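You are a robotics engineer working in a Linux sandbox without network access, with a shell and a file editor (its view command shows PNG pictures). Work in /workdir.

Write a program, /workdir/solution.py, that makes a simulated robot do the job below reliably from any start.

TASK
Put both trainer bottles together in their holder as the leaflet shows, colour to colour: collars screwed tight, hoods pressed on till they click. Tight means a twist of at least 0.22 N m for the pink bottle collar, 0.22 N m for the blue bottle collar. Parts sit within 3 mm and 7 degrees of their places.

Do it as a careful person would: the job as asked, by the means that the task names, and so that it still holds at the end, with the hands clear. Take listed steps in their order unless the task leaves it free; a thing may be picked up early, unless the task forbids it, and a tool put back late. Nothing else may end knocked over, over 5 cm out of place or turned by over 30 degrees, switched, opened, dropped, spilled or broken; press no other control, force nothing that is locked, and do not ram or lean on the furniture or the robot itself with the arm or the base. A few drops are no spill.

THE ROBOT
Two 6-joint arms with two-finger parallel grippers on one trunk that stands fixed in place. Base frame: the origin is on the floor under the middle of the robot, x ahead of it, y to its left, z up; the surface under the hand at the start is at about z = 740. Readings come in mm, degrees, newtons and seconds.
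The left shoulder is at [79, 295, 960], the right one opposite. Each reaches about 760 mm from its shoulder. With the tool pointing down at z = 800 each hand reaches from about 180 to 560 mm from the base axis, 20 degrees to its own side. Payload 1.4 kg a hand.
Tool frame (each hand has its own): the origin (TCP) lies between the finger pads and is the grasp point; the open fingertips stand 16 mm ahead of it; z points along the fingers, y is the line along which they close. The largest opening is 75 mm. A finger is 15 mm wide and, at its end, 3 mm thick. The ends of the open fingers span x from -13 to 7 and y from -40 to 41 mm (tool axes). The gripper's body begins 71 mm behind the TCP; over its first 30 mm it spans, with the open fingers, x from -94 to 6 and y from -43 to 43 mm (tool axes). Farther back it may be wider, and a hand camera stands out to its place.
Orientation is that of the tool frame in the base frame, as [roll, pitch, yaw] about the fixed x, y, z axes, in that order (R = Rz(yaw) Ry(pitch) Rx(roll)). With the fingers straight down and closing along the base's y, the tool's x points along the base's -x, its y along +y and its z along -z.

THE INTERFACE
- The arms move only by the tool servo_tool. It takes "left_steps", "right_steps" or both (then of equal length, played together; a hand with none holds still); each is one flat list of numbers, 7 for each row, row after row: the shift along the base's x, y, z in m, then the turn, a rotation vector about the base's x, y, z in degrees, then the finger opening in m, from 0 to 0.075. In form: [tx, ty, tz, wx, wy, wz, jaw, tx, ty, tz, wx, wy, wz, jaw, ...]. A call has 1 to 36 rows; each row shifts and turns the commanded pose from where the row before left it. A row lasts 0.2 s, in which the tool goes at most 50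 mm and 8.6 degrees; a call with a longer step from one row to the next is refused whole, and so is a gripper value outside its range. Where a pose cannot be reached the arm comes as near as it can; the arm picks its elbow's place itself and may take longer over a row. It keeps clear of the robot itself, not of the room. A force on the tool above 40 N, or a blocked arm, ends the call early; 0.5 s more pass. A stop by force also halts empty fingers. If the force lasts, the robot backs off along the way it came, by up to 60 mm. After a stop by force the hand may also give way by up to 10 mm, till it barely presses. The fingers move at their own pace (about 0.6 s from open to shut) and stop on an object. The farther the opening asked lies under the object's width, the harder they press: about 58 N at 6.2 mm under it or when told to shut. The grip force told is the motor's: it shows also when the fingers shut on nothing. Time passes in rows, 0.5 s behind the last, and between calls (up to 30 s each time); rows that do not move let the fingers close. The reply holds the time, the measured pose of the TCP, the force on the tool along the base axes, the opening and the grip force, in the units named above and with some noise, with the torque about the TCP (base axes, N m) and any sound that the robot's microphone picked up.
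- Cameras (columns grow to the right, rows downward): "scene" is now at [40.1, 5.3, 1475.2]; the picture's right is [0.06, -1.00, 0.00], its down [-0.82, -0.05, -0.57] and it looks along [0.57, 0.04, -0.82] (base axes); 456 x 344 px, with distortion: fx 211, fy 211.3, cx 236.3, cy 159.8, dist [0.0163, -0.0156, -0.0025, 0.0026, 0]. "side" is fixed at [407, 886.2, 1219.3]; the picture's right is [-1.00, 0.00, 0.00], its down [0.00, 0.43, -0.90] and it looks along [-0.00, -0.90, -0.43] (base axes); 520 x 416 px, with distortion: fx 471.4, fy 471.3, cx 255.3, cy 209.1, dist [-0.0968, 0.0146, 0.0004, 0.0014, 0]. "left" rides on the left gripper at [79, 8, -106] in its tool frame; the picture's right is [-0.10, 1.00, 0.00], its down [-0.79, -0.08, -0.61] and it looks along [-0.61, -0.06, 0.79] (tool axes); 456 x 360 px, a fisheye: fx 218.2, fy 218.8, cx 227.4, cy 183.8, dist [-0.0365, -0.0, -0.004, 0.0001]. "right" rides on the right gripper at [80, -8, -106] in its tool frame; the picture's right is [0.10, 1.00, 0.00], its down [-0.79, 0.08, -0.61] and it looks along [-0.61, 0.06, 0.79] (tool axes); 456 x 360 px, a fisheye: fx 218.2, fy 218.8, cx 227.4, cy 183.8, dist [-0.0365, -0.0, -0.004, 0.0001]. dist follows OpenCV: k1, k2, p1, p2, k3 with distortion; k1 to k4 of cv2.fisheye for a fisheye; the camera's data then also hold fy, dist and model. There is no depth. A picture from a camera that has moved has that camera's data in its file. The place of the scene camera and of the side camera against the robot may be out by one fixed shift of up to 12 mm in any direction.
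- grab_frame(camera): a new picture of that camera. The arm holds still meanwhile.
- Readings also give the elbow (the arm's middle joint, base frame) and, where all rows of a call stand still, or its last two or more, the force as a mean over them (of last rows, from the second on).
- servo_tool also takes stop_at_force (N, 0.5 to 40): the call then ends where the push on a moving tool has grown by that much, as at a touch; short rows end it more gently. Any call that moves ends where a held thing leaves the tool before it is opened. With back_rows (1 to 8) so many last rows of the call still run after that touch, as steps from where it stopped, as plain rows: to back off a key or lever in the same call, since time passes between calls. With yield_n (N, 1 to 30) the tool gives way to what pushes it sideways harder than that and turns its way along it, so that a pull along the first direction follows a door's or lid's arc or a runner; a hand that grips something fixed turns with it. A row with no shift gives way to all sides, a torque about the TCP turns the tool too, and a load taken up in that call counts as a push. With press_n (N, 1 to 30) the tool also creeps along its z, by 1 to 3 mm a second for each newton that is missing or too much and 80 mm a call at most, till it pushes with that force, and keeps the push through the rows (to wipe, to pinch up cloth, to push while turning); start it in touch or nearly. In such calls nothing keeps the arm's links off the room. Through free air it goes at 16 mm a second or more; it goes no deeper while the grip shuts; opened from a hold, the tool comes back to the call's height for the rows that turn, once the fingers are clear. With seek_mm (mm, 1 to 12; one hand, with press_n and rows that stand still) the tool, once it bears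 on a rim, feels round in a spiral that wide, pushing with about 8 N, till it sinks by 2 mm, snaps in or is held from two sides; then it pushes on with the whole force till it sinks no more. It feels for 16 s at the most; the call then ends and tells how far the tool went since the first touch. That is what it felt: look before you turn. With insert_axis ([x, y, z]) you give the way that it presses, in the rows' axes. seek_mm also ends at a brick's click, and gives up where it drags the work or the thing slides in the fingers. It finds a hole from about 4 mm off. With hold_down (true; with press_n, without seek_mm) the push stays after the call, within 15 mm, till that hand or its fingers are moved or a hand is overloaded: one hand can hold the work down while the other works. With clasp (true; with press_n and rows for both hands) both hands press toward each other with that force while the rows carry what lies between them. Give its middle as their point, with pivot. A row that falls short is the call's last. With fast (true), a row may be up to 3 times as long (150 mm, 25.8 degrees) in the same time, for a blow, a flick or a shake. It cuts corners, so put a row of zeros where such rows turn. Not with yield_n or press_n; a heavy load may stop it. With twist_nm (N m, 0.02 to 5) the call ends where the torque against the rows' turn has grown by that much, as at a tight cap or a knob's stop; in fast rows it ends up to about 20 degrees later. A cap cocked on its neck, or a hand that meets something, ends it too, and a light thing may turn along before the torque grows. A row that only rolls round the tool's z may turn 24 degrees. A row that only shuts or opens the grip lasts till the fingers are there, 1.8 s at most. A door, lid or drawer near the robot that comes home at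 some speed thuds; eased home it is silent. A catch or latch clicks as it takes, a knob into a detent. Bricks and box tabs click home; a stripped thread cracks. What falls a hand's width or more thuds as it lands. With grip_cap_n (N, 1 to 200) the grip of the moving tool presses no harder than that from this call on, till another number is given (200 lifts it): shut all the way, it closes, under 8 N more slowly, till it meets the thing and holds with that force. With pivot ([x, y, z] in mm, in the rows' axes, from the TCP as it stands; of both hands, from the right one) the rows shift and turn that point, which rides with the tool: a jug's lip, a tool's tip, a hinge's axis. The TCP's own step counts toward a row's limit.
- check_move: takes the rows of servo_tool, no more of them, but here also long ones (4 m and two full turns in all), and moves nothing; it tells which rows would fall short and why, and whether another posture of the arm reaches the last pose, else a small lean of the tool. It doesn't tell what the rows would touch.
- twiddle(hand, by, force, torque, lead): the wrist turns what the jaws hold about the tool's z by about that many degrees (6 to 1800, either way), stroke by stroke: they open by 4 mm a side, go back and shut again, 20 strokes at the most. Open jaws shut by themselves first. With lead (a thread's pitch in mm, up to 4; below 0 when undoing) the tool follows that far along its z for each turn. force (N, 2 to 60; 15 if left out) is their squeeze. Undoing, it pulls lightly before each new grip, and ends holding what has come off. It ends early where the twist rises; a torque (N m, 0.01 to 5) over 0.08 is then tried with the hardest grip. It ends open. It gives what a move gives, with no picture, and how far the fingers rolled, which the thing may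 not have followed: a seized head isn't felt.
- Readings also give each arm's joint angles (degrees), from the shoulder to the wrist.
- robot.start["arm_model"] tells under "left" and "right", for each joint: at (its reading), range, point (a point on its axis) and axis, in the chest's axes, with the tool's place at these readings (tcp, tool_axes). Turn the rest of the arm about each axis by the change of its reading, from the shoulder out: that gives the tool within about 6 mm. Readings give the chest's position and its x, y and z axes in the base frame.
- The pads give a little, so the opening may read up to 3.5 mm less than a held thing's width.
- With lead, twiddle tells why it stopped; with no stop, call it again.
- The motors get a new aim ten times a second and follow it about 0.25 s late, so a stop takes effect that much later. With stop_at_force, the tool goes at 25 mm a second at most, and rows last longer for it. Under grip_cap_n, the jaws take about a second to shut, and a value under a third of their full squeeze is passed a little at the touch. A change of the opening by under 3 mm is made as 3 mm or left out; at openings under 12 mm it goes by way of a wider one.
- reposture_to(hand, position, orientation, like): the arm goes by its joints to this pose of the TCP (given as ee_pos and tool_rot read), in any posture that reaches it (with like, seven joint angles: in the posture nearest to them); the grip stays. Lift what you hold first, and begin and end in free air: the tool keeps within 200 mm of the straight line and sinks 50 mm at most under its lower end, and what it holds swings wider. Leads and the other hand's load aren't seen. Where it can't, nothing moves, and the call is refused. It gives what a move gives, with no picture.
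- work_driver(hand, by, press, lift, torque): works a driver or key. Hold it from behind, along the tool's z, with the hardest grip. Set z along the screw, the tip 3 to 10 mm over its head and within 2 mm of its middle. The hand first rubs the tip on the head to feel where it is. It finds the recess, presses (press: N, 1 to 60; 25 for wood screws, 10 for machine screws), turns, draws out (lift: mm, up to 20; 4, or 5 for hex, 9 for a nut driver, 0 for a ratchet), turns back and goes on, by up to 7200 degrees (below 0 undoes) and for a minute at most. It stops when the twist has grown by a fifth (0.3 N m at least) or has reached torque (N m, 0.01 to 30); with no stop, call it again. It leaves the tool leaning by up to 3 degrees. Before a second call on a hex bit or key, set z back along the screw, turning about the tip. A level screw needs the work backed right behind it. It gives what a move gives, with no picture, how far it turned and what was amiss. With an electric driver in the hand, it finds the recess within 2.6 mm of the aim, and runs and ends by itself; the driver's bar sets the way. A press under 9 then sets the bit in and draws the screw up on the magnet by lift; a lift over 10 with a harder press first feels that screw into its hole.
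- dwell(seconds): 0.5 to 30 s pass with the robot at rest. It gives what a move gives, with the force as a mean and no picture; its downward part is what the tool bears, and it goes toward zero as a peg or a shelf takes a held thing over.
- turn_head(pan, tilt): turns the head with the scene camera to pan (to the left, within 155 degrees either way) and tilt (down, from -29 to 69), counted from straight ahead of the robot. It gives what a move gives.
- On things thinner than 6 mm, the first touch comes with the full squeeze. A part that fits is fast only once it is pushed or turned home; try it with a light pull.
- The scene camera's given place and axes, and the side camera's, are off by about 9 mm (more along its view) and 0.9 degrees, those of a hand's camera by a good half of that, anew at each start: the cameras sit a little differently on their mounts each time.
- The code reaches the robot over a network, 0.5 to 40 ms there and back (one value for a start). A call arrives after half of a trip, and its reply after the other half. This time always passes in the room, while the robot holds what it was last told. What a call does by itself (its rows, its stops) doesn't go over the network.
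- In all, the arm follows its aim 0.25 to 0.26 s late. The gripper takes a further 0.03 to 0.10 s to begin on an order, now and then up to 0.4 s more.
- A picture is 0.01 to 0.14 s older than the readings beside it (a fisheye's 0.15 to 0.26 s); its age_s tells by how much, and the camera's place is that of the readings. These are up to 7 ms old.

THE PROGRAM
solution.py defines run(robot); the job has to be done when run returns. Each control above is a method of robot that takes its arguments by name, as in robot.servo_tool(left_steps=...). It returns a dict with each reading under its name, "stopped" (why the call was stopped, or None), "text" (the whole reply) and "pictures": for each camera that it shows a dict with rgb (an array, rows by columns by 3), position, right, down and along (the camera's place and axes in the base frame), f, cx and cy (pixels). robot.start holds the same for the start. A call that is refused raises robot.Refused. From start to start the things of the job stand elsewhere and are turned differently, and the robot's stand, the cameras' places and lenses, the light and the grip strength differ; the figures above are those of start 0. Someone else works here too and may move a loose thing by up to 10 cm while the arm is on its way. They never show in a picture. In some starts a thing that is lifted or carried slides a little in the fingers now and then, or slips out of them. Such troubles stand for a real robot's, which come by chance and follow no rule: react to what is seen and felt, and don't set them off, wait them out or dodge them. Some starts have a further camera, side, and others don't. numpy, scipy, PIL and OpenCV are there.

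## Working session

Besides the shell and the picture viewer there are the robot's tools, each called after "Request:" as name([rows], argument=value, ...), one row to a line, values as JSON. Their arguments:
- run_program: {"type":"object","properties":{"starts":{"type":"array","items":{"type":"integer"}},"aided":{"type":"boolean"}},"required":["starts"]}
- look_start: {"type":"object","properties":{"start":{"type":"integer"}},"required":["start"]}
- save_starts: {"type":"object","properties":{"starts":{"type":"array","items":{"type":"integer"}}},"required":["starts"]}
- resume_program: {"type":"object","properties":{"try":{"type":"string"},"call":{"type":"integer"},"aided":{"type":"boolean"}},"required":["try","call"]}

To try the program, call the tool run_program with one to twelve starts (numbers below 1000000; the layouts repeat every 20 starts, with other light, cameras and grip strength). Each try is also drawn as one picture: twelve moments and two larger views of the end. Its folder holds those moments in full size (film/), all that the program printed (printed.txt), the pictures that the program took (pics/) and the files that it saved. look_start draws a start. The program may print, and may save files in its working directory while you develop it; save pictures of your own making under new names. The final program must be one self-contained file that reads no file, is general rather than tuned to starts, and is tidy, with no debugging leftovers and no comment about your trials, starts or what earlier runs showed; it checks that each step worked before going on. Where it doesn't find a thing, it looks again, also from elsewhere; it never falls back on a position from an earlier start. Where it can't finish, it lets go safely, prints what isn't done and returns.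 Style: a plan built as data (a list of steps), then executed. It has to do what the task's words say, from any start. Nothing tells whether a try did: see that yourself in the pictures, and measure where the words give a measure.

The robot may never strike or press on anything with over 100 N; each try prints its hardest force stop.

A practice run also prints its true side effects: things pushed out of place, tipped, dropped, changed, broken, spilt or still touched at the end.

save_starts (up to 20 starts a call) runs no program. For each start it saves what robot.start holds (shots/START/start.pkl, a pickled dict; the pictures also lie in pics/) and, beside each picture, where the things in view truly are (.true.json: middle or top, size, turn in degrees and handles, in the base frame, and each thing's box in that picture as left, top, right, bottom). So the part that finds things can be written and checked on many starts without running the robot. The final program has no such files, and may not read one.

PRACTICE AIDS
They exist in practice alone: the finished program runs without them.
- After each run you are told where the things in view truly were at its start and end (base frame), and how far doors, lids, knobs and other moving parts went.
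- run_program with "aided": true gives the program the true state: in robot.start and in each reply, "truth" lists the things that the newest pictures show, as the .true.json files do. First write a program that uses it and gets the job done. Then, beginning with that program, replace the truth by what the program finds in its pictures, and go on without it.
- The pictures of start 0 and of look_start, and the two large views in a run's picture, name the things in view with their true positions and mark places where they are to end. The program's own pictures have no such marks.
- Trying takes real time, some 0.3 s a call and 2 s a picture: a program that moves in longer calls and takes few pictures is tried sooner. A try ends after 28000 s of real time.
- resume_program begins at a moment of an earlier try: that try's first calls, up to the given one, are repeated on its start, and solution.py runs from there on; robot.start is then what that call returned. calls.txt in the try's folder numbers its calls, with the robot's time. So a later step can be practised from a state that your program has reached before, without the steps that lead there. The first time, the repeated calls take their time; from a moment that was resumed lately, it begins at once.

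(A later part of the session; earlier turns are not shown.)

```bash
cd /workdir; cat src/e_*.py
```

```text
# ---------------------------------------------------------------- keeping clear

PLATFORM_EDGE, PLATFORM_TOP, MAST = 172., 865., (-30., 50.)
CLEAR, LINK_MARGIN, NEAREST_WRIST = 14., 10., 70.
JOINT_SWEEP = np.array([1, 1, 1, .6, .5, .3])
TILTS = (0, 10, 20, 30, 38, 46, 54, 62, 70)
SIDE_GRIPS = ((-50, 18), (-56, 14), (-62, 8), (-68, 2))
SIDE_APPROACH, SHORT_STROKE = 50., 20
PINCH = np.array([1.5, 0., 10.5])
REST_POSTURE = np.array([25., 0., 100., 60., 0., 0.])


@dataclass(frozen=True)
class Handling:
    """How a kind of part is taken and put on; heights in mm."""
    grasp: float      # of the pinch over the part's foot
    width: float      # of the part between the fingers
    force: float      # of the grip, N
    lift: float       # till it is free of what it stood on
    seat: float       # of its foot over the bottle's, when it is home
    clear: float      # over the seat, where it is free to move sideways
    mouth: float      # over the seat, where it has to be in line
    drop: float       # over the seat, where it is let go
    rest: float       # over the seat, the most at which it counts as on
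    rim: float        # over the seat, of what it has to meet


HANDLING = dict(
    bottle=Handling(grasp=74, width=53, force=20, lift=55, seat=0, clear=20, mouth=20, drop=2, rest=8, rim=20),
    ring=Handling(grasp=3, width=52, force=15, lift=65, seat=90, clear=22, mouth=22, drop=5, rest=12, rim=22),
    straw=Handling(grasp=97, width=14.5, force=12, lift=65, seat=26.6, clear=86, mouth=2, drop=1, rest=4, rim=86),
    teat=Handling(grasp=33, width=11, force=7, lift=45, seat=114.2, clear=10, mouth=6, drop=1, rest=4, rim=8),
    collar=Handling(grasp=13, width=51.5, force=20, lift=45, seat=96.2, clear=58, mouth=21, drop=0, rest=11, rim=20),
    hood=Handling(grasp=14, width=51.5, force=15, lift=45, seat=115.2, clear=39, mouth=7, drop=0, rest=4.5, rim=8),
)


class Stuck(Exception):
    """A step did not work out."""


def gripper_balls(jaw):
    """Balls (x, y, z, radius) that cover a gripper and its camera, in the tool frame."""
    balls = [(x, y, -78, 19) for x in (-76, -44, -12) for y in (-26, 0, 26)]
    balls += [(-44, 0, -105, 33), (-44, 0, -138, 35), (82, 0, -112, 18), (50, 0, -110, 8), (15, 0, -110, 8)]
    for z, side in itertools.product((14, 7, -2, -12, -24, -36, -49, -62), (1, -1)):
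        half, back = np.interp(z, *FINGER_THICKNESS) / 2, np.interp(z, *FINGER_BACK) - 12 * (z < -55)
        for x in np.linspace(FINGER_FRONT - half, back + min(half, 5), int((FINGER_FRONT - back) / 14) + 2):
            balls.append((x, side * (jaw / 2 + half), z, half))
    return np.array(balls)


def part_balls(part):
    """Small balls round a part, in its own frame."""
    shape, angle = part.shape, np.linspace(0, 2 * np.pi, 10, endpoint=False)
    balls = [np.c_[r * np.cos(angle), r * np.sin(angle), z + 0 * angle, 2 + 0 * angle]
             for r, z in shape.corners[cv2.convexHull(shape.corners.astype(np.float32), returnPoints=False)[:, 0]]]
    if shape.handle is not None:
        balls += [[(flip * r, 0, z, 6)] for r, z in shape.handle for flip in (1, -1)]
    return np.concatenate(balls)


def placed(pose, balls):
    return np.c_[pose.apply(balls[:, :3]), balls[:, 3]]


def load_balls(world, arm):
    return [placed(part.place, part_balls(part)) for part in world.known() if part.arm is arm]


def link_balls(arm, q):
    _, points, axes = forward(arm.hand, q + arm.bend(q))
    kink = points[2] + rz(q[0]) @ ry(q[1] + q[2]) @ [FOREARM[0], 0, 40]
    line = np.linspace(0, 1, 5)[:, None]
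    centres = np.r_[points[1] + line * (points[2] - points[1]), kink + line * (points[3] - kink),
                    [points[4], points[4] - 60 * axes[4]]]
    return np.c_[centres + arm.x[Arm.FOOT], np.r_[[48] * 5, [42] * 5, 40, 42]]


def arm_balls(arm, q, body):
    """Balls round a whole arm, as the other arm has to respect them."""
    return np.r_[placed(arm.tool(q), body), link_balls(arm, q) + [0, 0, 0, LINK_MARGIN]]


def gap(a, b):
    return (cdist(a[:, :3], b[:, :3]) - a[:, 3:] - b[:, 3]).min()


def columns(part):
    """Upright cylinders (x, y, radius, top) that cover a part."""
    pose, shape = part.pose, part.shape
    if pose.lean > 15:
        balls = placed(pose, part_balls(part))
        return [(x, y, 12, z + r) for x, y, z, r in balls]
    found = [(*pose.p[:2], shape.radius, pose.p[2] + dict(straw=88, teat=20).get(part.kind, shape.top)),
             (*pose.p[:2], 8, pose.p[2] + shape.top)]
    if shape.handle is not None:
        found += [(*pose.apply(np.array([flip * r, 0, 0]))[:2], 6, pose.p[2] + z)
                  for r, z in ((32, 7), (41, 6), (50, -4)) for flip in (1, -1)]
    return found


class Space:
    """Measures the room round an arm; without are parts that it may touch, others are the other arm's postures."""

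    def __init__(self, world, hand, jaw, without=(), others=None, loaded=True):
        self.arm, other = world.arms[hand], world.arms[OTHER[hand]]
        self.body = gripper_balls(jaw)
        self.load = load_balls(world, self.arm) if loaded else []
        standing_parts = [p for p in world.known() if not p.arm and p not in without]
        self.columns = np.array([c for p in standing_parts for c in columns(p)] + [(0, 0, 0, 0)]
                                + [stand for part, stand in world.stands.items() if part not in without])
        self.trays, self.back = list(world.trays.values()), world.back
        other_body = np.concatenate([gripper_balls(other.jaw)] + load_balls(world, other))
        postures = [other.q] if others is None else others
        self.other = np.concatenate([arm_balls(other, q, other_body) for q in postures] + [np.zeros((1, 4))])

    def to_things(self, balls):
        aside = norm(balls[:, None, :2] - self.columns[:, :2]) - self.columns[:, 2]
        above = balls[:, 2:3] - self.columns[:, 3]
        gaps = np.hypot(np.maximum(aside, 0), np.maximum(above, 0)) + np.minimum(np.maximum(aside, above), 0)
        return (gaps.min(1) - balls[:, 3]).min()

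    def to_rims(self, balls):
        on_trays = np.array([tray.local(balls[:, :3]) for tray in self.trays]).reshape(-1, len(balls), 3)
        aside, above = abs((abs(on_trays[..., :2]) - TRAY_HALF).max(2)) - 2, on_trays[..., 2] - TRAY_RIM
        return (np.hypot(np.maximum(aside, 0), np.maximum(above, 0)) - balls[:, 3]).min(initial=np.inf)

    def clearance(self, q):
        """The least distance of the hand and its load from anything, less a margin for what is known roughly."""
        tool = self.arm.tool(q)
        hand, links = placed(tool, self.body), link_balls(self.arm, q)
        x, y, z, r = np.r_[hand, links[-2:]].T
        gaps = [min((z - r - TABLE - TRAY - np.clip(r, 0, TRAY_RIM)).min(), self.to_rims(hand)) + CLEAR / 2,
                (np.maximum(x - PLATFORM_EDGE, z - PLATFORM_TOP) - r).min() - 8,
                (np.maximum(.82 * (self.back - x) + .57 * (z - TABLE), z - 1020) - r).min() + CLEAR,
                (np.hypot(x - MAST[0], y) - r).min() - MAST[1],
                (links[-2, :3] - shoulder(self.arm.hand)) @ rz(q[0])[:, 0] - NEAREST_WRIST]
        hand = np.concatenate([hand] + [placed(tool, balls) for balls in self.load])
        return min(*gaps, self.to_things(hand), gap(np.r_[hand, links + [0, 0, 0, LINK_MARGIN]], self.other) - 10)

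    def comfort(self, poses):
        """Over 0 where the arm can take all the poses, up to 1 where it has plenty of room in each."""
        postures = [self.arm.joints_for(pose) for pose in poses]
        room = min(joint_room(q) for q in postures)
        if room < 2:
            return -1.
        return min((room - 2) / 14, (min(self.clearance(q) for q in postures) - 3) / CLEAR, 1)

    def route(self, goal):
        """Postures on a free way to the goal: grows a tree of free stretches from each end till the two meet."""
        start, rng = self.arm.q, np.random.default_rng(0)
        ends = [(q, self.clearance(q) - 2) for q in (start, goal)]

        def length(way):
            return sum(np.degrees(norm((b - a) * JOINT_SWEEP)) for a, b in zip(way, way[1:]))

        def clear(q):
            return self.clearance(q) >= min(CLEAR, *(room + .5 * length([q, end]) for end, room in ends))

        def free(a, b):
            steps = np.linspace(0, 1, int(length([a, b]) / 2) + 3)[1:-1]
            return all(clear(a + t * (b - a)) for t in rng.permutation(steps))

        def detours(q):
            tool, outward = self.arm.tool(q), rz(q[0])[:, 0]
            for up, back in ((35, 0), (70, 0), (70, 60), (120, 40)):
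                yield self.arm.joints_for(tool.moved(up * UP - back * outward))
            yield np.r_[q[0], rest_posture(self.arm.hand)[1:]]
            while True:
                yield q + np.radians(rng.normal([0, -8, 0, -5, 0, 0], [14, 14, 18, 20, 18, 25]) * rng.uniform(.3, 1.6))

        def tidy(way):
            for i, j in itertools.combinations(range(len(way)), 2):
                if j > i + 1 and free(way[i], way[j]):
                    return tidy(way[:i + 1] + way[j:])
            return way

        if free(start, goal):
            return [start, goal]
        trees = [[start]], [[goal]]
        for vias in itertools.islice(zip(detours(start), detours(goal)), 250):
            for via in vias:
                if joint_room(via) > 2 and clear(via):
                    joined = [next((branch for branch in sorted(tree, key=lambda b: length(b + [via]))[:4]
                                    if free(branch[-1], via)), None) for tree in trees]
                    if all(joined):
                        return tidy(joined[0] + [via] + joined[1][::-1])
                    for tree, branch in zip(trees, joined):
                        tree += [branch + [via]] if branch else []
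        raise Stuck(f"no free way for the {self.arm.hand} arm")


def rest_posture(hand):
    return np.radians(REST_POSTURE * [SIDE[hand], 1, 1, 1, 1, 1])


def bearing(hand, point):
    """Degrees from straight ahead to the point, as seen from the arm's shoulder."""
    return np.degrees(azimuth(point - shoulder(hand)))


def heading(tool):
    """Degrees from straight ahead to the side of a tool that is away from its camera."""
    return np.degrees(np.arctan2(-tool.R[0, 1], tool.R[1, 1]))


def upright(point, degrees=0.):
    return Pose(rz(np.radians(degrees)), point)


def levelled(pose):
    return Pose(rz(pose.yaw), pose.p) if pose.lean < 15 else pose


def opening(part):
    return HANDLING[part.kind].width + 17


def grip_on(kind, yaw, tilt):
    """The tool's pose in the frame of a part that it grips."""
    R = pointing(yaw, tilt)
    return Pose(R, UP * HANDLING[kind].grasp - R @ PINCH)


def push_on(kind, tilt):
    """The tool's pose in the frame of a part whose top its shut fingers touch."""
    R = pointing(0, tilt)
    return Pose(R, UP * SHAPES[kind].top - R @ [FINGER_FRONT, 0, FINGER_TIP])


def ease(space, tool, rises):
    """How well a pose of the tool, and those above it, suit the arm."""
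    turn = abs(wrap(heading(tool) - bearing(space.arm.hand, tool.p), 360))
    comfort = space.comfort([tool.moved(UP * rise) for rise in rises]) if turn < 125 else -1
    return np.sqrt(comfort) - (turn / 200) ** 2 if comfort > .07 else -np.inf


@dataclass
class Way:
    """How a hand works at a seat: its pose in the part's frame, the part's turn, and how much farther that can go."""
    merit: float
    hand: str
    grip: Pose
    spin: float
    stroke: int

    def tool(self, foot, turned=0.):
        return upright(foot, self.spin - turned) @ self.grip


def plan_put(world, hand, part, grip):
    """The best way to have a part at its seat with a given grip; a collar needs room for a stroke."""
    how, seat = HANDLING[part.kind], world.seat(part)
    below = [p for p in world.stack(part.colour) if p.kind != "ring" or part.kind == "collar"]
    space = Space(world, hand, opening(part), without=[part, *below], others=[], loaded=False)
    spins = bearing(hand, seat.p) - heading(grip) + np.arange(120, -121, -10.)
    if part.kind == "ring":
        spins = np.degrees(seat.yaw) + np.array([0, 180])
    merits = [ease(space, upright(seat.p, spin) @ grip, (0, 25, how.clear + 20)) for spin in spins]
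    ways = []
    for k, (merit, spin) in enumerate(zip(merits, spins)):
        stroke = 10 * len(list(itertools.takewhile(np.isfinite, merits[k + 1:k + 16]))) * (part.kind == "collar")
        if part.kind == "collar":
            merit = merit / 2 + stroke / 110 if stroke >= 30 else -np.inf
        ways.append(Way(merit, hand, grip, spin, stroke))
    return max(ways, key=lambda way: way.merit)


def plan_work(world, part, grips):
    """The best way for either hand to work on a part at its seat; of equal ones, that with the earlier grip."""
    ways = [(plan_put(world, hand, part, grip), k) for k, grip in enumerate(grips) for hand in SIDE]
    way, _ = max(ways, key=lambda option: option[0].merit - .04 * option[1])
    if way.merit == -np.inf:
        raise Stuck(f"no way to get at the {part}")
    return way


def lift_of(world, part):
    """How far a part has to rise to be free."""
    how = HANDLING[part.kind]
    return 10 + (max(how.lift, how.clear + 10) if norm((part.pose.p - world.seat(part).p)[:2]) < 20 else how.lift)


def plan_take(world, part):
    """The hand and the grip that suit both the part's place and its seat best."""
    start, options = levelled(part.pose), []
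    below = [p for p in world.known() if p.fitted and norm((p.pose.p - start.p)[:2]) < 20]
    rises = (0, 25, lift_of(world, part))
    for hand in sorted(SIDE, key=lambda hand: -SIDE[hand] * start.p[1]):
        space = Space(world, hand, opening(part), without=[part, *below], others=[])
        for tilt in TILTS:
            liking = -(abs(tilt - (0 if part.kind == "collar" else 15)) / 60) ** 1.5
            if part.kind == "ring":
                choices = [([side + skewed], (skewed / 100) ** 2) for side in (90, -90) for skewed in range(-50, 51, 10)]
            else:
                choices = [(range(-180, 180, 10), 0)]
            for yaws, cost in choices:
                merit, yaw = max((ease(space, start @ grip_on(part.kind, yaw, tilt), rises), yaw) for yaw in yaws)
                if merit > -np.inf:
                    grip = grip_on(part.kind, yaw, tilt)
                    options.append((merit + liking - cost + plan_put(world, hand, part, grip).merit, hand, grip))
        merit, hand, grip = max(options, key=lambda option: option[0], default=(-np.inf, None, None))
        if merit > 1.2 + .8 * (part.kind == "collar"):
            break
    if merit == -np.inf:
        raise Stuck(f"no way to carry the {part}")
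    return hand, grip


def plan_tightening(world, collar):
    """The ways for one hand to hold the bottle, with a handle between its fingers, and the other to turn the collar."""
    feet, options = (world.parts[collar.colour, "bottle"].pose.p, world.seat(collar).p), []
    body = gripper_balls(62)

    def reachable(space, foot, grip, way_in):
        found = {}
        for spin in range(175, -180, -5):
            tool = upright(foot, spin) @ grip
            comfort = space.comfort([tool, tool.moved(way_in(tool))])
            if comfort > 0:
                found[spin] = comfort, arm_balls(space.arm, space.arm.joints_for(tool), body)
        return found

    for hands in OTHER.items():
        holding, turning = (Space(world, hand, opening(collar), world.stack(collar.colour), []) for hand in hands)
        grips = [grip_on("collar", 0, tilt) for tilt in (0, 15, 30, 40, 48, 55, 62)]
        strokes = [(grip, reachable(turning, feet[1], grip, lambda tool: 40 * UP)) for grip in grips]
        for tilt, lower in SIDE_GRIPS:
            hold = grip_on("bottle", 0, tilt).moved(-lower * UP)
            holds = reachable(holding, feet[0], hold, lambda tool: -SIDE_APPROACH * tool.R[:, 2])
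            for (spin, (comfort, held)), (grip, turned) in itertools.product(holds.items(), strokes):
                merits = {k: min(comfort, other, (gap(held, balls) - 6) / 20) for k, (other, balls) in turned.items()}
                for first in merits:
                    merit = min(merits.get(first - k, 0) for k in range(0, SHORT_STROKE + 1, 5))
                    if merit > 0:
                        options.append((Way(merit, hands[0], hold, spin, 0), Way(merit, hands[1], grip, first, SHORT_STROKE)))
    if not options:
        raise Stuck(f"no room for both hands at the {collar}")
    return max(options, key=lambda ways: ways[0].merit)


def plan_view(world, hand, point, across, others, without):
    """A posture from which the hand's camera sees a point from near and low, at right angles to a heading if given."""
    arm, space, options = world.arms[hand], Space(world, hand, OPEN, without=(), others=others), []
    sight, back_to_tool = Space(world, hand, OPEN, without=without, others=[]), arm.mount().p
    for heading, dip, distance, aside in itertools.product(range(-180, 180, 12), (20, 30, 42, 55), (220, 250, 280, 320, 370), (0, -25, 25)):
        square = 1 if across is None else abs(np.sin(np.radians(heading - across)))
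        options.append((square * np.cos(np.radians(dip)) * (210 / distance) ** .7 - abs(aside) / 400, heading, dip, distance, aside))
    for _, heading, dip, distance, aside in sorted(options, reverse=True):
        ray, R = rz(np.radians(heading)) @ ry(np.radians(dip))[:, 0], pointing(heading + aside, 56 - dip)
        q = arm.joints_for(Pose(R, point - distance * ray - R @ back_to_tool))
        if joint_room(q) > 5 and space.clearance(q) > CLEAR:
            line = np.c_[point - np.linspace(45, distance, 12)[:, None] * ray, np.full(12, 12.)]
            if sight.to_things(line) > 0:
                return q
    return None
```

```bash
cd /workdir; cat src/f_*.py; cat dev/hooks.py dev/x5.py
```

```text
# ---------------------------------------------------------------- moving and looking

SURVEY = [(330, 330, 960, 0, 5), (300, 430, 955, -35, 25), (440, 400, 950, -75, 5),
          (420, 230, 955, -45, 35), (400, 135, 950, -10, 15), (330, 190, 960, 45, 20)]
SEARCH_SHIFTS = [(10., 0., 10.), (70., 20., 15.), (-30., 50., 10.)]
ROW_SHIFT, ROW_TURN, CALL_ROWS = 45., np.radians(8.), 36
MOST_LAG = np.repeat([np.radians(2), 3.5], 3)


def between(a, b, count):
    """So many poses in even steps from a to b, without a."""
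    gap = a.gap(b)
    return [a.nudged(gap * (k + 1) / count) for k in range(count)]


class Rig:
    """The robot with what it knows: sends rows to the arms and feeds their pictures to the world."""

    def __init__(self, robot):
        self.robot, self.world = robot, World(robot.start)
        self.arms = self.world.arms
        self.aim = {hand: read_pose(robot.start, hand) for hand in SIDE}
        self.jaw = dict.fromkeys(SIDE, OPEN)
        self.reading, self.way_out, self.taken_from, self.heard = {}, {}, {}, ""
        self.shifts = itertools.cycle(np.array(SEARCH_SHIFTS))
        self.note(robot.start)

    def note(self, reply):
        self.reading = {**self.reading, **reply}
        self.heard += str(reply.get("heard") or "")
        for hand, arm in self.arms.items():
            arm.q, arm.jaw = read_joints(self.reading, hand), self.reading[hand + "_gripper_width"]
            exact = inverse(hand, read_pose(self.reading, hand))
            if exact is not None and abs(exact - arm.q).max() < .003:
                arm.q = exact

    def send(self, paths, rest=1, **options):
        """Plays each hand's poses (as the motors read them), then rests some rows; tells why it stopped, if it did."""
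        rows = {}
        for hand, path in paths.items():
            poses = [self.aim[hand]]
            for pose in path:
                gap = poses[-1].gap(pose)
                poses += between(poses[-1], pose, int(max(norm(gap[3:]) / ROW_SHIFT, norm(gap[:3]) / ROW_TURN)) + 1)
            rows[hand], self.aim[hand] = [a.gap(b) for a, b in zip(poses, poses[1:])], poses[-1]
        count = max(len(steps) for steps in rows.values()) + rest
        for first in range(0, count, CALL_ROWS):
            call = {}
            for hand, steps in rows.items():
                padded = (steps + [np.zeros(6)] * count)[first:min(count, first + CALL_ROWS)]
                call[hand + "_steps"] = [float(v) for step in padded
                                         for v in (*step[3:] / 1000, *np.degrees(step[:3]), self.jaw[hand] / 1000)]
            reply = self.robot.servo_tool(**call, **options)
            self.note(reply)
            if reply["stopped"]:
                self.aim.update({hand: read_pose(reply, hand) for hand in paths})
                return reply["stopped"]
        return None

    def sweep(self, hand, way):
        """Poses for the rows along a way of postures, gentle at both ends."""
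        fine = np.concatenate([np.linspace(a, b, 16, endpoint=False) for a, b in zip(way, way[1:])] + [way[-1:]])
        poses = [forward(hand, q)[0] for q in fine]
        gaps = np.array([a.gap(b) for a, b in zip(poses, poses[1:])])
        effort = np.max([norm(gaps[:, 3:]) / 40, norm(gaps[:, :3]) / np.radians(7.3),
                         abs(np.diff(fine, axis=0)).max(1) / np.radians(7)], 0)
        along = np.r_[0, np.cumsum(effort + 1e-9)]
        shares = np.r_[.45, np.ones(int(along[-1])), .6, .25].cumsum()
        marks = shares / shares[-1] * along[-1]
        return [forward(hand, np.array([np.interp(m, along, joint) for joint in fine.T]))[0] for m in marks]

    def postures(self, hand, pose):
        q = self.arms[hand].joints_for(pose)
        if joint_room(q) < -4:
            raise Stuck(f"out of the {hand} arm's reach")
        return q

    def withdraw(self, hand):
        """Takes a hand that is close to its work back the way it came."""
        if hand in self.way_out:
            self.glide(hand, self.way_out.pop(hand), pace=15)

    def travel(self, hand, goal):
        """Takes the arm to a posture by a free way, if need be after clearing the other arm away."""
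        self.withdraw(hand)
        jaw, other = max(self.arms[hand].jaw, self.jaw[hand]), OTHER[hand]
        try:
            space = Space(self.world, hand, jaw)
            if space.clearance(goal) < min(5, Space(self.world, hand, jaw, others=[]).clearance(goal)):
                raise Stuck("the other arm is in the way")
            way = space.route(goal)
        except Stuck:
            self.withdraw(other)
            self.follow(other, Space(self.world, other, OPEN).route(rest_posture(other)))
            way = Space(self.world, hand, jaw).route(goal)
        if norm(goal - way[0]) > .02:
            self.follow(hand, way)

    def follow(self, hand, way):
        stopped = self.send({hand: self.sweep(hand, way)})
        if stopped or norm(read_pose(self.reading, hand).p - forward(hand, way[-1])[0].p) > 20:
            raise Stuck(f"the {hand} arm did not get through: {stopped}")

    def glide(self, hand, goal, pace=20., **options):
        """Moves the tool straight to a true pose, pace mm a row. On a short way the arm's present lag will last."""
        here, target = read_pose(self.reading, hand), forward(hand, self.postures(hand, goal))[0]
        lag = np.clip(here.gap(self.aim[hand]), -MOST_LAG, MOST_LAG)
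        target = target.nudged(lag * .85 * np.exp(-norm(target.p - here.p) / 30))
        count = int(norm(target.p - self.aim[hand].p) / pace) + 1
        return self.send({hand: between(self.aim[hand], target, count)}, **options)

    def trace(self, hand, path, **options):
        """Moves the tool through true poses, one a row."""
        return self.send({hand: [forward(hand, self.postures(hand, pose))[0] for pose in path]}, **options)

    def fingers(self, hand, jaw, force=None):
        self.jaw[hand] = jaw
        if self.send({hand: []}, rest=3, **({"grip_cap_n": force} if force else {})):
            self.send({hand: []}, rest=3)

    def shoot(self, hand):
        arm = self.arms[hand]
        return Shot(arm, self.robot.grab_frame(camera=hand)["pictures"][hand]["rgb"], arm.q, arm.jaw)

    def look(self, hand):
        return self.world.observe(self.shoot(hand))

    def tour(self, shift):
        """Pictures of the table from several sides, each hand over its own half."""
        shots = []
        for x, y, z, yaw, tilt in SURVEY:
            goals = {}
            for hand, side in SIDE.items():
                place = (np.array([x, y, z + 100 * bool(load_balls(self.world, self.arms[hand]))]) + shift) * [1, side, 1]
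                goal = inverse(hand, Pose(pointing(side * yaw, tilt), place))
                goals[hand] = goal if joint_room(goal) > 0 else self.arms[hand].q
            for hand in goals if self.world.known() and not shots else ():
                self.travel(hand, goals[hand])
            self.send({hand: self.sweep(hand, [self.arms[hand].q, goal]) for hand, goal in goals.items()})
            shots += [self.shoot(hand) for hand in SIDE]
        return shots

    def survey(self):
        """Looks the table over, calibrates the arms and finds the parts."""
        world, shots = self.world, self.tour(np.zeros(3))
        world.calibrate(shots)
        world.find(shots, list(world.parts.values()), standing, 8)
        for shot in shots:
            world.observe(shot)
        for kind in ("straw", "teat"):
            world.sort_by_colour(kind)
        world.note_fixtures()

    def search(self):
        """Looks the table over again, each time from other places."""
        self.world.recheck(self.tour(next(self.shifts)))
# ---- development harness
import pickle, os, time, sys, traceback
np.set_printoptions(precision=1, suppress=True, linewidth=200)
def P(*a):
    with open('out.txt','a') as f: print(*a,file=f)
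class Proxy:
    """Counts the calls and logs them."""
    def __init__(s,robot,n=0): s.r=robot; s.start=robot.start; s.Refused=robot.Refused; s.n=n; s.truth=None; s.t=0; pickle.dump(robot.start,open('start.pkl','wb'))
    def __getattr__(s,name):
        def call(**kw):
            r=getattr(s.r,name)(**kw); s.n+=1
            if r.get('truth'): s.truth=r['truth']
            s.t=r.get('time_s',s.t)
            e={k:v for k,v in r.items() if k not in('pictures','text','arm_model')}
            if name=='grab_frame': e['png']=cv2.imencode('.png',r['pictures'][kw['camera']]['rgb'])[1]
            else: e['text']=r.get('text')
            with open('calls.pkl','ab') as f: pickle.dump((s.n,name,kw,e),f)
            if r.get('stopped'): P('   STOP',s.n,r['stopped'])
            if r.get('heard'): P('   HEARD',s.n,r['heard'])
            if name!='grab_frame':
                odd=[l for l in (r.get('text') or '').split('\n') if not l.startswith(('left_','right_','time_s','chest','head pan','stops so far','left joints','right joints','heard'))]
                if odd: P('   TEXT',s.n,odd)
            return r
        return call
def freeze(w):
    return dict(x={h:a.x.copy() for h,a in w.arms.items()},q={h:(a.q.copy(),a.jaw) for h,a in w.arms.items()},cov=w.cov.astype(np.float64),last={a.hand:q for a,q in w.last_seen.items()},
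        parts={k:(None if p.place is None else (p.place.R.copy(),p.place.p.copy()),p.arm.hand if p.arm else None,p.fitted,w.slot[p].start) for k,p in w.parts.items()},
        stands={(p.colour,p.kind):s for p,s in w.stands.items()},back=w.back,trays={c:(t.R,t.p) for c,t in w.trays.items()},wb={h:a.white_balance for h,a in w.arms.items()},mount={h:(a.nominal_mount.R,a.nominal_mount.p) for h,a in w.arms.items()})
def thaw(w,d):
    for h,a in w.arms.items():
        a.x=d['x'][h].copy(); a.q,a.jaw=d['q'][h]; a.white_balance=d['wb'][h]; a.nominal_mount=Pose(*d['mount'][h]); w.last_seen[a]=d['last'][h]
    for k,p in w.parts.items():
        pl,h,p.fitted,st=d['parts'][k]; p.place=None if pl is None else Pose(pl[0].copy(),pl[1].copy()); p.arm=w.arms[h] if h else None; w.slot[p]=slice(st,st+6)
    if d['cov'] is not None: w.cov=d['cov'].copy()
    w.stands={w.parts[k]:s for k,s in d['stands'].items()}; w.back=d['back']; w.trays={c:Pose(*t) for c,t in d.get('trays',{}).items()}
def truth_of(T,part):
    key={'well':'holder','teat':'wide teat','straw':'straw','bottle':part.colour+' trainer','ring':part.colour+' handle','collar':part.colour+' bottle collar','hood':part.colour+' teat hood'}[part.kind]
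    T=[t for t in T or [] if key in t['name']]
    if not T: return None
    t=min(T,key=lambda t:norm(np.array(t['centre'])-part.pose.p)); c=np.array(t['centre'],float)
    if part.kind=='well': c=c+rz(np.radians(t['yaw']))[:,0]*(-65 if part.colour=='pink' else 65)
    return c,t
class Dev:
    def save_state(s,tag):
        pickle.dump(dict(n=s.robot.n,world=freeze(s.world),aim={h:(a.R,a.p) for h,a in s.aim.items()},jaw=dict(s.jaw),way_out={h:(a.R,a.p) for h,a in s.way_out.items()},taken={(p.colour,p.kind):(a.R,a.p) for p,a in s.taken_from.items()},heard=s.heard,extra=getattr(s,'extra',None)),open(f'state_{tag}.pkl','wb')); P(f'#### state {tag} call {s.robot.n} t={s.robot.t}')
    def load_state(s,path):
        d=pickle.load(open(path,'rb')); thaw(s.world,d['world']); s.aim={h:Pose(*a) for h,a in d['aim'].items()}; s.jaw=d['jaw']; s.robot.n=d['n']; s.extra=d['extra']; s.note(s.robot.start)
        s.way_out={h:Pose(*a) for h,a in d.get('way_out',{}).items()}; s.taken_from={s.world.parts[k]:Pose(*a) for k,a in d.get('taken',{}).items()}; s.heard=d.get('heard','')
    def look(s,hand):
        shot=s.shoot(hand); before=freeze(s.world); before['cov']=before['cov'].astype(np.float32); sup=s.world.observe(shot); after=freeze(s.world); after['cov']=None
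        with open('looks.pkl','ab') as f: pickle.dump((s.robot.n,hand,before,after,{(p.colour,p.kind):v for p,v in sup.items()}),f)
        txt=''
        for p in s.world.known():
            if p.arm and all(q.place is not None for q in s.world.parts.values() if q.kind in('well','bottle')):
                seat=s.world.seat(p); txt+=f' | held {p.kind} {sup.get(p,-1):.2f} in {p.place.p} lean {p.pose.lean:.1f} off {p.pose.p-seat.p}'
                a,b=truth_of(s.robot.truth,p),truth_of(s.robot.truth,s.world.parts[p.colour,'well' if p.kind=='bottle' else 'bottle'])
                if a and b: txt+=f" true {(a[0]-b[0])[:2]} z{a[1]['foot_top_z']} t{a[1]['tilt']}"
        P(f'  look {s.robot.n} {hand[0]}',' '.join(f'{p.colour[0]}{p.kind[:2]}{v*10:.0f}' for p,v in sup.items()),txt)
        return sup
    def report(s,colour=None):
        for p in s.world.known():
            a=truth_of(s.robot.truth,p)
            if colour is None or p.colour==colour and (p.fitted or p.kind=='well'):
                P('     ',p,p.pose.p,f'lean {p.pose.lean:.1f} yaw {np.degrees(p.pose.yaw):.0f}',*(() if a is None else ('true',a[0],a[1]['foot_top_z'],a[1]['yaw'],a[1]['tilt'])))
    def status(s,hand,tag=''):
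        m=read_pose(s.reading,hand); g=m.gap(s.aim[hand]); r=s.reading
        P(f'   {tag} n{s.robot.n} z {s.arms[hand].tool().p[2]:.1f} lag {g[3:]} {np.degrees(g[:3])} F {r[hand+"_contact_force"]} T {r[hand+"_wrist_torque"]} w {r[hand+"_gripper_width"]} g {r[hand+"_grip_force"]}')
    def yaws(s,c,kinds=KINDS):
        out=''
        for k in kinds:
            p=s.world.parts[c,k]; a=p.place is not None and truth_of(s.robot.truth,p)
            if a and (p.fitted or p.arm or k=='well'): out+=f" {k[:2]} {a[0]} y{a[1]['yaw']:.0f} t{a[1]['tilt']}"
        P('     T',out)
def resumed(cls,robot,d,tag):
    now=robot.start; p=Proxy(robot); p.start=pickle.load(open(f'/workdir/runs/{d}/start.pkl','rb')); pickle.dump(p.start,open('start.pkl','wb'))
    s=cls(p); p.start=now; s.load_state(f'/workdir/runs/{d}/state_{tag}.pkl'); return s
class X(Dev,Worker):
    back_test=False
    def fingers(s,hand,jaw,force=None):
        Worker.fingers(s,hand,jaw,force); s.status(hand,f'fingers {hand} {jaw} {force}')
    def handles(s,colour,turn=0.):
        y=Worker.handles(s,colour,turn); P('  handles',round(y,1)); s.yaws(colour,('well','bottle','ring','collar')); return y
    def wring(s,collar,way):
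        axis=s.world.seat(collar).p; o=OTHER[way.hand]; log=[(round(s.torque(way.hand,axis),2),round(-s.torque(o,axis),2))]; tight=False
        path=s.spiral(collar,way.stroke,2)
        for k,tool in enumerate(path):
            s.trace(way.hand,[tool],rest=3); log.append((round(s.torque(way.hand,axis),2),round(-s.torque(o,axis),2)))
            if min(s.torque(way.hand,axis),-s.torque(o,axis))>TWIST: tight=True; break
        P('  wring',way.hand,[(float(a),float(b)) for a,b in log],tight)
        if tight and s.back_test and collar.colour=='blue':
            s.back_test=False; s.shoot(way.hand); s.yaws(collar.colour,('well','bottle','ring','collar'))
            for j in range(1,12):
                tool=path[k].turned(rz(np.radians(2*j)),axis)
                s.trace(way.hand,[tool],rest=3); P('   back',2*j,round(s.torque(way.hand,axis),2),round(-s.torque(o,axis),2)); s.shoot(way.hand); s.yaws(collar.colour,('bottle','collar'))
            return False
        return tight
    def recover(s):
        P('  RECOVER',s.robot.n); Worker.recover(s); s.report()
def logged(name):
    def f(s,part):
        P(f'===== {name} {part} call {s.robot.n} t={s.robot.t} cpu={time.process_time():.0f}')
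        try: getattr(Worker,name)(s,part)
        except (Stuck,s.robot.Refused) as e: P('  FAIL',name,part,e); s.save_state(f'fail_{name}_{part.colour}_{part.kind}_{s.robot.n}'); raise
        s.yaws(part.colour); s.save_state(f'{name}_{part.colour}_{part.kind}')
    return f
for _n in ('fit','screw_down','tighten','align','click','check'): setattr(X,_n,logged(_n))
def run(robot):
    s,done=X(Proxy(robot)),set()
    s.back_test=os.getcwd()[-2:] in ('60','65')
    try:
        s.survey(); s.save_state('survey'); s.report()
        execute(s,PLAN,done)
        s.finish()
    except Exception: P(traceback.format_exc()); print(traceback.format_exc()[-300:])
    print('left',len(PLAN)-len(done),'t',s.robot.t,'calls',s.robot.n)
```

```bash
cd /workdir; cat src/g_*.py
```

```text
# ---------------------------------------------------------------- the job

IN_GRIP = np.r_[np.radians([1., 2., 1.5]), 1.3, .6, 1.3]
PITCH, TWIST, TWIST_GRIP = 3., .44, 36
MOST_PUSH = 33.


class Worker(Rig):
    """The steps of the job and the moves that they are made of."""

    def watch(self, hands, part):
        """The best support for a part in the hands' pictures; full if they can't show it."""
        return max((seen[part] for seen in map(self.look, hands) if part in seen), default=1.)

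    def offset(self, part):
        return part.pose.p - self.world.seat(part).p

    def squeezing(self, hand, width):
        return abs(self.arms[hand].jaw - width) < 5 and self.reading[hand + "_grip_force"] > 2

    def post(self, way, part):
        """Sets the other hand where its camera sees the seat and it is out of the way."""
        world, how, seat = self.world, HANDLING[part.kind], self.world.seat(part).p
        tools = [way.tool(seat + UP * rise) for rise in np.linspace(0, how.clear + 20, 6)]
        tools += [way.tool(seat + UP * rise, turned) for turned in range(way.stroke, 0, -20) for rise in (0, 40)]
        visits = [self.postures(way.hand, tool) for tool in tools] + [self.arms[way.hand].q]
        stack, hand = [world.parts[part.colour, "well"], *world.stack(part.colour)], OTHER[way.hand]
        post = plan_view(world, hand, seat + UP * how.rim, heading(way.tool(seat, way.stroke / 2)), visits, stack)
        self.withdraw(hand)
        self.jaw[hand] = OPEN
        self.travel(hand, rest_posture(hand) if post is None else post)

    def still_there(self, hand, part):
        """Tells whether the hand's camera shows a standing part at its place, or a little beside it."""
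        self.world.loosen([part], spread(1, 2, 2, 1) * (not part.fitted))
        return (self.watch([hand], part) > SEEN
                or self.world.refit([self.shoot(hand)], part, [levelled(part.pose)], spread(1, 8, 6, 2)))

    def approach(self, hand, part, grip, way_in):
        """Brings the tool to a pose in a part's frame by sight, along the way in, or round the part if it is at it."""
        arm, blocked = self.arms[hand], None

        def goal(share):
            return (levelled(part.pose) @ grip).moved(share * way_in)

        start, end = (wrap(heading(tool) - bearing(hand, part.pose.p), 360) for tool in (arm.tool(), goal(0)))
        angles = np.radians(np.linspace(0, end - start, int(abs(end - start) / 7.7) + 2)[1:])
        swung = [arm.tool().turned(rz(angle), part.pose.p) for angle in angles]
        if hand in self.way_out and norm(swung[-1].gap(goal(0)) * np.repeat([80, 1], 3)) < 8:
            self.trace(hand, swung)
        else:
            self.travel(hand, self.postures(hand, goal(1)))
            if not self.still_there(hand, part):
                raise Stuck(f"the {part} is not where it was")
            self.way_out[hand] = goal(1)
            self.glide(hand, goal(.5))
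            if not self.still_there(hand, part):
                raise Stuck(f"the {part} is not where it was")
            blocked = self.glide(hand, goal(0), pace=10, stop_at_force=10)
        self.way_out[hand] = goal(1)
        self.look(hand)
        for _ in range(3):
            if not blocked and norm((arm.tool().p - goal(0).p) * [1, 1, 1.3]) > 1.3:
                blocked = self.glide(hand, goal(0), stop_at_force=8)
        if norm(arm.tool().p - goal(0).p) > 7:
            raise Stuck(f"the {hand} hand does not get to the {part}")

    def shut(self, hand, part, force):
        """Shuts the fingers on a part, higher up if they meet something wider."""
        width = HANDLING[part.kind].width
        for _ in range(3):
            if part.kind in SOFT:
                self.fingers(hand, width + 5, 200)
                self.fingers(hand, width - 3)
            else:
                self.fingers(hand, 0, force)
            if self.squeezing(hand, width):
                return
            wider = self.arms[hand].jaw > width
            self.fingers(hand, opening(part))
            if not wider:
                break
            self.glide(hand, self.arms[hand].tool().moved(2 * UP))
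        raise Stuck(f"the fingers did not get the {part}")

    def grasp(self, hand, part, grip, rise, force):
        """Gets a part between the fingers; from then on it goes with the hand."""
        arm = self.arms[hand]
        self.jaw[hand] = opening(part)
        self.approach(hand, part, grip, rise * UP)
        self.shut(hand, part, force)
        place = arm.tool().inverse() @ part.pose
        place.p -= (place.apply(UP * HANDLING[part.kind].grasp)[1]) * np.array([0, 1, 0])
        self.world.put(part, place, IN_GRIP, arm)

    def release(self, part, pose, deviations):
        hand = part.arm.hand
        self.fingers(hand, opening(part))
        self.world.put(part, pose, deviations)
        self.way_out[hand] = self.arms[hand].tool().moved(UP * (part.shape.top - HANDLING[part.kind].grasp + 30))

    def holding(self, part):
        """Tells by the fingers and by sight whether a part is still in the hand, and how it sits there."""
        hand, how = part.arm.hand, HANDLING[part.kind]
        if not self.squeezing(hand, how.width):
            return False
        self.world.loosen([part], IN_GRIP)
        if self.watch([hand], part) > SURE:
            return True
        tool = part.arm.tool()
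        guesses = [part.pose.turned(expm(tool.R[:, 1] * np.radians(swing)), tool.apply(PINCH)).moved(-slid * UP)
                   for swing in (0, -12, 12, -25, 25) for slid in (0, 5, 10)]
        return self.world.refit([self.shoot(hand)], part, guesses, spread(5, 5, 4, 4))

    def check_hold(self, part):
        if not self.holding(part):
            raise Stuck(f"the {part} has left the hand")

    def hand_pose(self, part, height):
        """The tool pose that holds the part upright at a height over its seat."""
        seat, pose = self.world.seat(part), part.pose
        yaw = pose.yaw + (wrap(seat.yaw - pose.yaw, np.pi) if part.kind == "ring" else 0)
        return Pose(rz(yaw), seat.p + UP * height) @ part.place.inverse()

    def bring(self, part, height):
        """Moves a held part to a height over its seat and looks at it from both hands."""
        hand = part.arm.hand
        self.glide(hand, self.hand_pose(part, height), pace=10)
        if self.watch([hand, OTHER[hand]], part) < SURE:
            self.check_hold(part)

    def take(self, part):
        hand, grip = plan_take(self.world, part)
        self.withdraw(hand)
        self.grasp(hand, part, grip, lift_of(self.world, part), HANDLING[part.kind].force)
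        self.withdraw(hand)
        self.check_hold(part)

    def carry(self, part):
        """Takes a held part to above its seat and makes sure that the seat is there."""
        world, hand = self.world, part.arm.hand
        way = plan_put(world, hand, part, part.place.inverse())
        if way.merit == -np.inf:
            self.put_back(part)
            raise Stuck(f"no way to the seat of the {part} with this grip")
        self.post(way, part)
        world.unsettle()
        host = [world.parts[part.colour, "well"], *world.stack(part.colour)][-1]
        seen = [self.look(OTHER[hand])]
        self.travel(hand, self.postures(hand, way.tool(world.seat(part).p + UP * (HANDLING[part.kind].clear + 20))))
        self.check_hold(part)
        seen.append(self.look(hand))
        if max((s[host] for s in seen if host in s), default=1) < SEEN:
            raise Stuck(f"the {host} is not where it was")
        return way

    def put_on(self, part):
        """Lines a held part up over its seat and lowers it till it is home or bears on something."""
        how, hand = HANDLING[part.kind], part.arm.hand
        self.way_out[hand] = self.hand_pose(part, how.clear + 20)
        if how.clear > how.mouth + 10:
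            for _ in range(3):
                self.bring(part, how.clear + 5)
                if norm(self.offset(part)[:2]) < 2.5:
                    break
        self.bring(part, how.mouth + 12)
        for _ in range(4):
            for _ in range(4):
                self.bring(part, how.mouth + 4)
                if norm(self.offset(part)[:2]) < .8 and part.pose.lean < 1.5:
                    break
            self.glide(hand, self.hand_pose(part, how.drop), pace=5, stop_at_force=6, rest=2)
            self.world.loosen([part], IN_GRIP)
            self.world.unsettle()
            self.watch(SIDE, part)
            if self.offset(part)[2] < how.rest:
                return
        raise Stuck(f"the {part} does not go on")

    def put_back(self, part):
        """Sets a held part down where it was taken from."""
        hand, above = part.arm.hand, self.taken_from[part].moved(UP * (HANDLING[part.kind].lift + 10))
        self.travel(hand, self.postures(hand, above @ part.place.inverse()))
        self.way_out[hand] = self.arms[hand].tool()
        self.glide(hand, self.taken_from[part] @ part.place.inverse(), pace=5, stop_at_force=6, rest=2)
        self.release(part, part.pose, spread(3, 3, 2, 2))

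    def fit(self, part):
        """Step: puts a part on its seat; a collar is started on its thread."""
        if not part.arm:
            self.taken_from[part] = levelled(part.pose)
            self.take(part)
        way = self.carry(part)
        self.heard = ""
        self.put_on(part)
        part.fitted, hand, seat = True, way.hand, self.world.seat(part).p
        if part.kind == "collar":
            return self.twist(part, way.stroke)
        self.release(part, Pose(part.pose.R, np.r_[part.pose.p[:2], seat[2]]), spread(3, 3, 1.5, 2))
        self.withdraw(hand)
        support, offset = self.watch(SIDE, part), self.offset(part)
        if support < SEEN or norm(offset[:2]) > 2.6 or offset[2] > 3.5 or part.pose.lean > 6:
            part.fitted = False
            raise Stuck(f"the {part} does not sit right")

    def spiral(self, collar, degrees, pace):
        """The tool's poses for turning a held collar clockwise, with a light push."""
        start, axis = self.hand_pose(collar, self.offset(collar)[2] - 2.5), self.world.seat(collar).p
        return [start.turned(rz(-np.radians(k)), axis).moved(-UP * np.clip(PITCH * k / 360, 0, max(self.offset(collar)[2], 0)))
                for k in np.linspace(0, degrees, int(abs(degrees) / pace) + 2)]

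    def let_collar_go(self, collar):
        seat = self.world.seat(collar).p
        self.release(collar, upright(seat + UP * max(self.offset(collar)[2], 0)), spread(.5, 1, .5, 1.2))
        self.world.unsettle()

    def twist(self, collar, degrees):
        self.trace(collar.arm.hand, self.spiral(collar, degrees, 7.7), twist_nm=.3)
        self.let_collar_go(collar)

    def grasp_collar(self, collar, way, turned=0.):
        grip = levelled(collar.pose).inverse() @ way.tool(collar.pose.p, turned)
        self.grasp(way.hand, collar, grip, 45, TWIST_GRIP)

    def wrench(self, collar):
        """The way to turn a collar in long strokes, with the other hand looking on."""
        way = plan_work(self.world, collar, [grip_on("collar", 0, tilt) for tilt in TILTS])
        self.post(way, collar)
        return way

    def handles(self, colour, expected_turn=0.):
        """The direction of a ring's handles in degrees, by sight."""
        world, ring = self.world, self.world.parts[colour, "ring"]
        world.put(ring, upright(world.seat(ring).p, np.degrees(ring.pose.yaw) - expected_turn), spread(1, 4, .8, .7))
        shots = [self.shoot(hand) for hand in SIDE]
        guesses = [upright(ring.pose.p, np.degrees(ring.pose.yaw) + k) for k in range(0, 180, 12)]
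        if not world.refit(shots, ring, guesses, spread(1, 9, 1.5, 1.5)):
            raise Stuck(f"the handles of the {ring} don't show")
        for shot in shots:
            world.observe(shot)
        return np.degrees(ring.pose.yaw)

    def screw_down(self, collar):
        """Step: screws a collar down till the bottle turns along with it."""
        way, before = self.wrench(collar), self.handles(collar.colour)
        for _ in range(int(1400 / way.stroke)):
            self.grasp_collar(collar, way)
            self.twist(collar, way.stroke)
            after = self.handles(collar.colour)
            if (before - after + 5) % 180 > 5 + max(way.stroke / 5, 12) and self.offset(collar)[2] < 2:
                return
            before = after
        raise Stuck(f"the {collar} does not go down its thread")

    def turn_bottle(self, collar, direction, tolerance):
        """Turns a bottle by its collar, always the tightening way, till the handles point in a direction (degrees)."""
        way, turn = None, 0.
        for _ in range(12):
            error = (self.handles(collar.colour, turn) - direction + tolerance) % 180 - tolerance
            if error < tolerance:
                return
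            way = way or self.wrench(collar)
            turn = min(error, way.stroke)
            self.grasp_collar(collar, way, (way.stroke - turn) / 2)
            self.twist(collar, turn)
        raise Stuck(f"the {collar.colour} bottle does not turn as it should")

    def torque(self, hand, axis):
        """The twist on a hand about an upright line, N m."""
        lever = (self.arms[hand].tool().p - axis) / 1000
        return self.reading[hand + "_wrist_torque"][2] + np.cross(lever, self.reading[hand + "_contact_force"])[2]

    def tighten(self, collar):
        """Step: one hand holds the bottle while the other one tightens its collar."""
        world, bottle = self.world, self.world.parts[collar.colour, "bottle"]
        hold, way = plan_tightening(world, collar)
        self.turn_bottle(collar, hold.spin, 10)
        for hand in SIDE:
            self.withdraw(hand)
            self.jaw[hand] = opening(collar)
        self.travel(way.hand, self.postures(way.hand, way.tool(collar.pose.p + 45 * UP)))
        tool = hold.tool(bottle.pose.p)
        self.approach(hold.hand, bottle, levelled(bottle.pose).inverse() @ tool, -SIDE_APPROACH * tool.R[:, 2])
        self.shut(hold.hand, bottle, TWIST_GRIP)
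        world.unsettle()
        for _ in range(8):
            self.grasp_collar(collar, way)
            tight = self.wring(collar, way)
            self.let_collar_go(collar)
            if tight:
                self.fingers(hold.hand, opening(bottle))
                self.withdraw(way.hand)
                return self.withdraw(hold.hand)
        raise Stuck(f"the {collar} does not get tight")

    def wring(self, collar, way):
        """Turns a held collar on in small steps; tells whether both hands feel the full twist."""
        axis = self.world.seat(collar).p
        for tool in self.spiral(collar, way.stroke, 2):
            self.trace(way.hand, [tool], rest=3)
            if min(self.torque(way.hand, axis), -self.torque(OTHER[way.hand], axis)) > TWIST:
                return True
        return False

    def align(self, ring):
        """Step: turns a bottle till its handles lie along the holder."""
        collar = self.world.parts[ring.colour, "collar"]
        self.turn_bottle(collar, np.degrees(self.world.seat(ring).yaw), 2.5)

    def check(self, hood):
        """Step: makes sure that a finished bottle still wears its hood and has its handles along the holder."""
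        collar = self.world.parts[hood.colour, "collar"]
        self.wrench(collar)
        self.world.unsettle()
        if self.watch(SIDE, hood) < SEEN:
            raise Stuck(f"the {hood} is not on its bottle")
        self.turn_bottle(collar, np.degrees(self.world.seat(hood).yaw), 4)

    def click(self, hood):
        """Step: pushes on a hood's top with shut fingers till it clicks."""
        way = plan_work(self.world, hood, [push_on("hood", tilt) for tilt in TILTS[1:]])
        hand, grip = way.hand, levelled(hood.pose).inverse() @ way.tool(hood.pose.p + 3 * UP)
        self.withdraw(hand)
        self.fingers(hand, 0, 200)
        self.approach(hand, hood, grip, 30 * UP)
        for _ in range(12):
            push = self.reading[hand + "_contact_force"][2]
            if "snap" in self.heard and push > 15 or push > MOST_PUSH:
                break
            self.send({hand: [self.aim[hand].moved(-UP * np.clip((MOST_PUSH + 3 - push) / 6, 1, 3))]}, rest=2)
        self.withdraw(hand)
        self.world.loosen([hood], spread(1, 0, .5, 2))
        if self.watch(SIDE, hood) < SEEN or "snap" not in self.heard:
            raise Stuck(f"the {hood} has not clicked")

    def recover(self):
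        """After a mishap: keeps what is safely in a hand, lets go of the rest, and looks where things are."""
        for part in self.world.known():
            if part.arm and part.fitted:
                self.let_collar_go(part)
            elif part.arm and not self.holding(part):
                self.fingers(part.arm.hand, OPEN)
                part.place = part.arm = None
        for hand, arm in self.arms.items():
            if not load_balls(self.world, arm) and self.jaw[hand] == 0 and arm.jaw > 5:
                self.fingers(hand, min(OPEN, arm.jaw + 15))
        for hand in SIDE:
            self.withdraw(hand)
        self.search()

    def finish(self):
        """Sets down whatever is still in a hand and takes both hands clear."""
        for part in self.world.known():
            if part.arm:
                self.put_back(part)
        for hand in SIDE:
            self.withdraw(hand)
        for hand in SIDE:
            self.travel(hand, rest_posture(hand))


PLAN = ([("fit", colour, kind) for kind in ("bottle", "ring", "straw", "teat") for colour in COLOURS]
        + [(action, colour, kind) for colour in COLOURS
           for action, kind in (("fit", "collar"), ("screw_down", "collar"), ("tighten", "collar"), ("align", "ring"))]
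        + [(action, colour, "hood") for colour in COLOURS for action in ("fit", "click")]
        + [("check", colour, "hood") for colour in COLOURS])
TRIES = 5


def execute(worker, plan, done):
    """Works through the plan. A step that fails is tried again, and so is one whose part has come off."""
    parts, failures = worker.world.parts, dict.fromkeys(plan, 0)
    while len(done) < len(plan) and max(failures.values()) < TRIES:
        step = action, colour, kind = next(step for step in plan if step not in done)
        try:
            if failures[step]:
                worker.recover()
                done -= {other for other in done if not parts[other[1:]].fitted}
                if step != next(other for other in plan if other not in done):
                    continue
            for part in (parts[colour, kind], parts["pink", "well"], parts["blue", "well"]):
                if part.place is None:
                    raise Stuck(f"the {part} has not been found")
            getattr(worker, action)(parts[colour, kind])
            done.add(step)
        except (Stuck, worker.robot.Refused) as trouble:
            failures[step] += 1
            print(f"{action} {colour} {kind}: {trouble}")


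def run(robot):
    worker, done = Worker(robot), set()
    worker.survey()
    execute(worker, PLAN, done)
    try:
        worker.finish()
    except (Stuck, robot.Refused) as trouble:
        print(f"The hands are not clear: {trouble}")
    left = [" ".join(step).replace("_", " ") for step in PLAN if step not in done]
    print("Not done: " + ", ".join(left) if left else "Both bottles are put together.")
```

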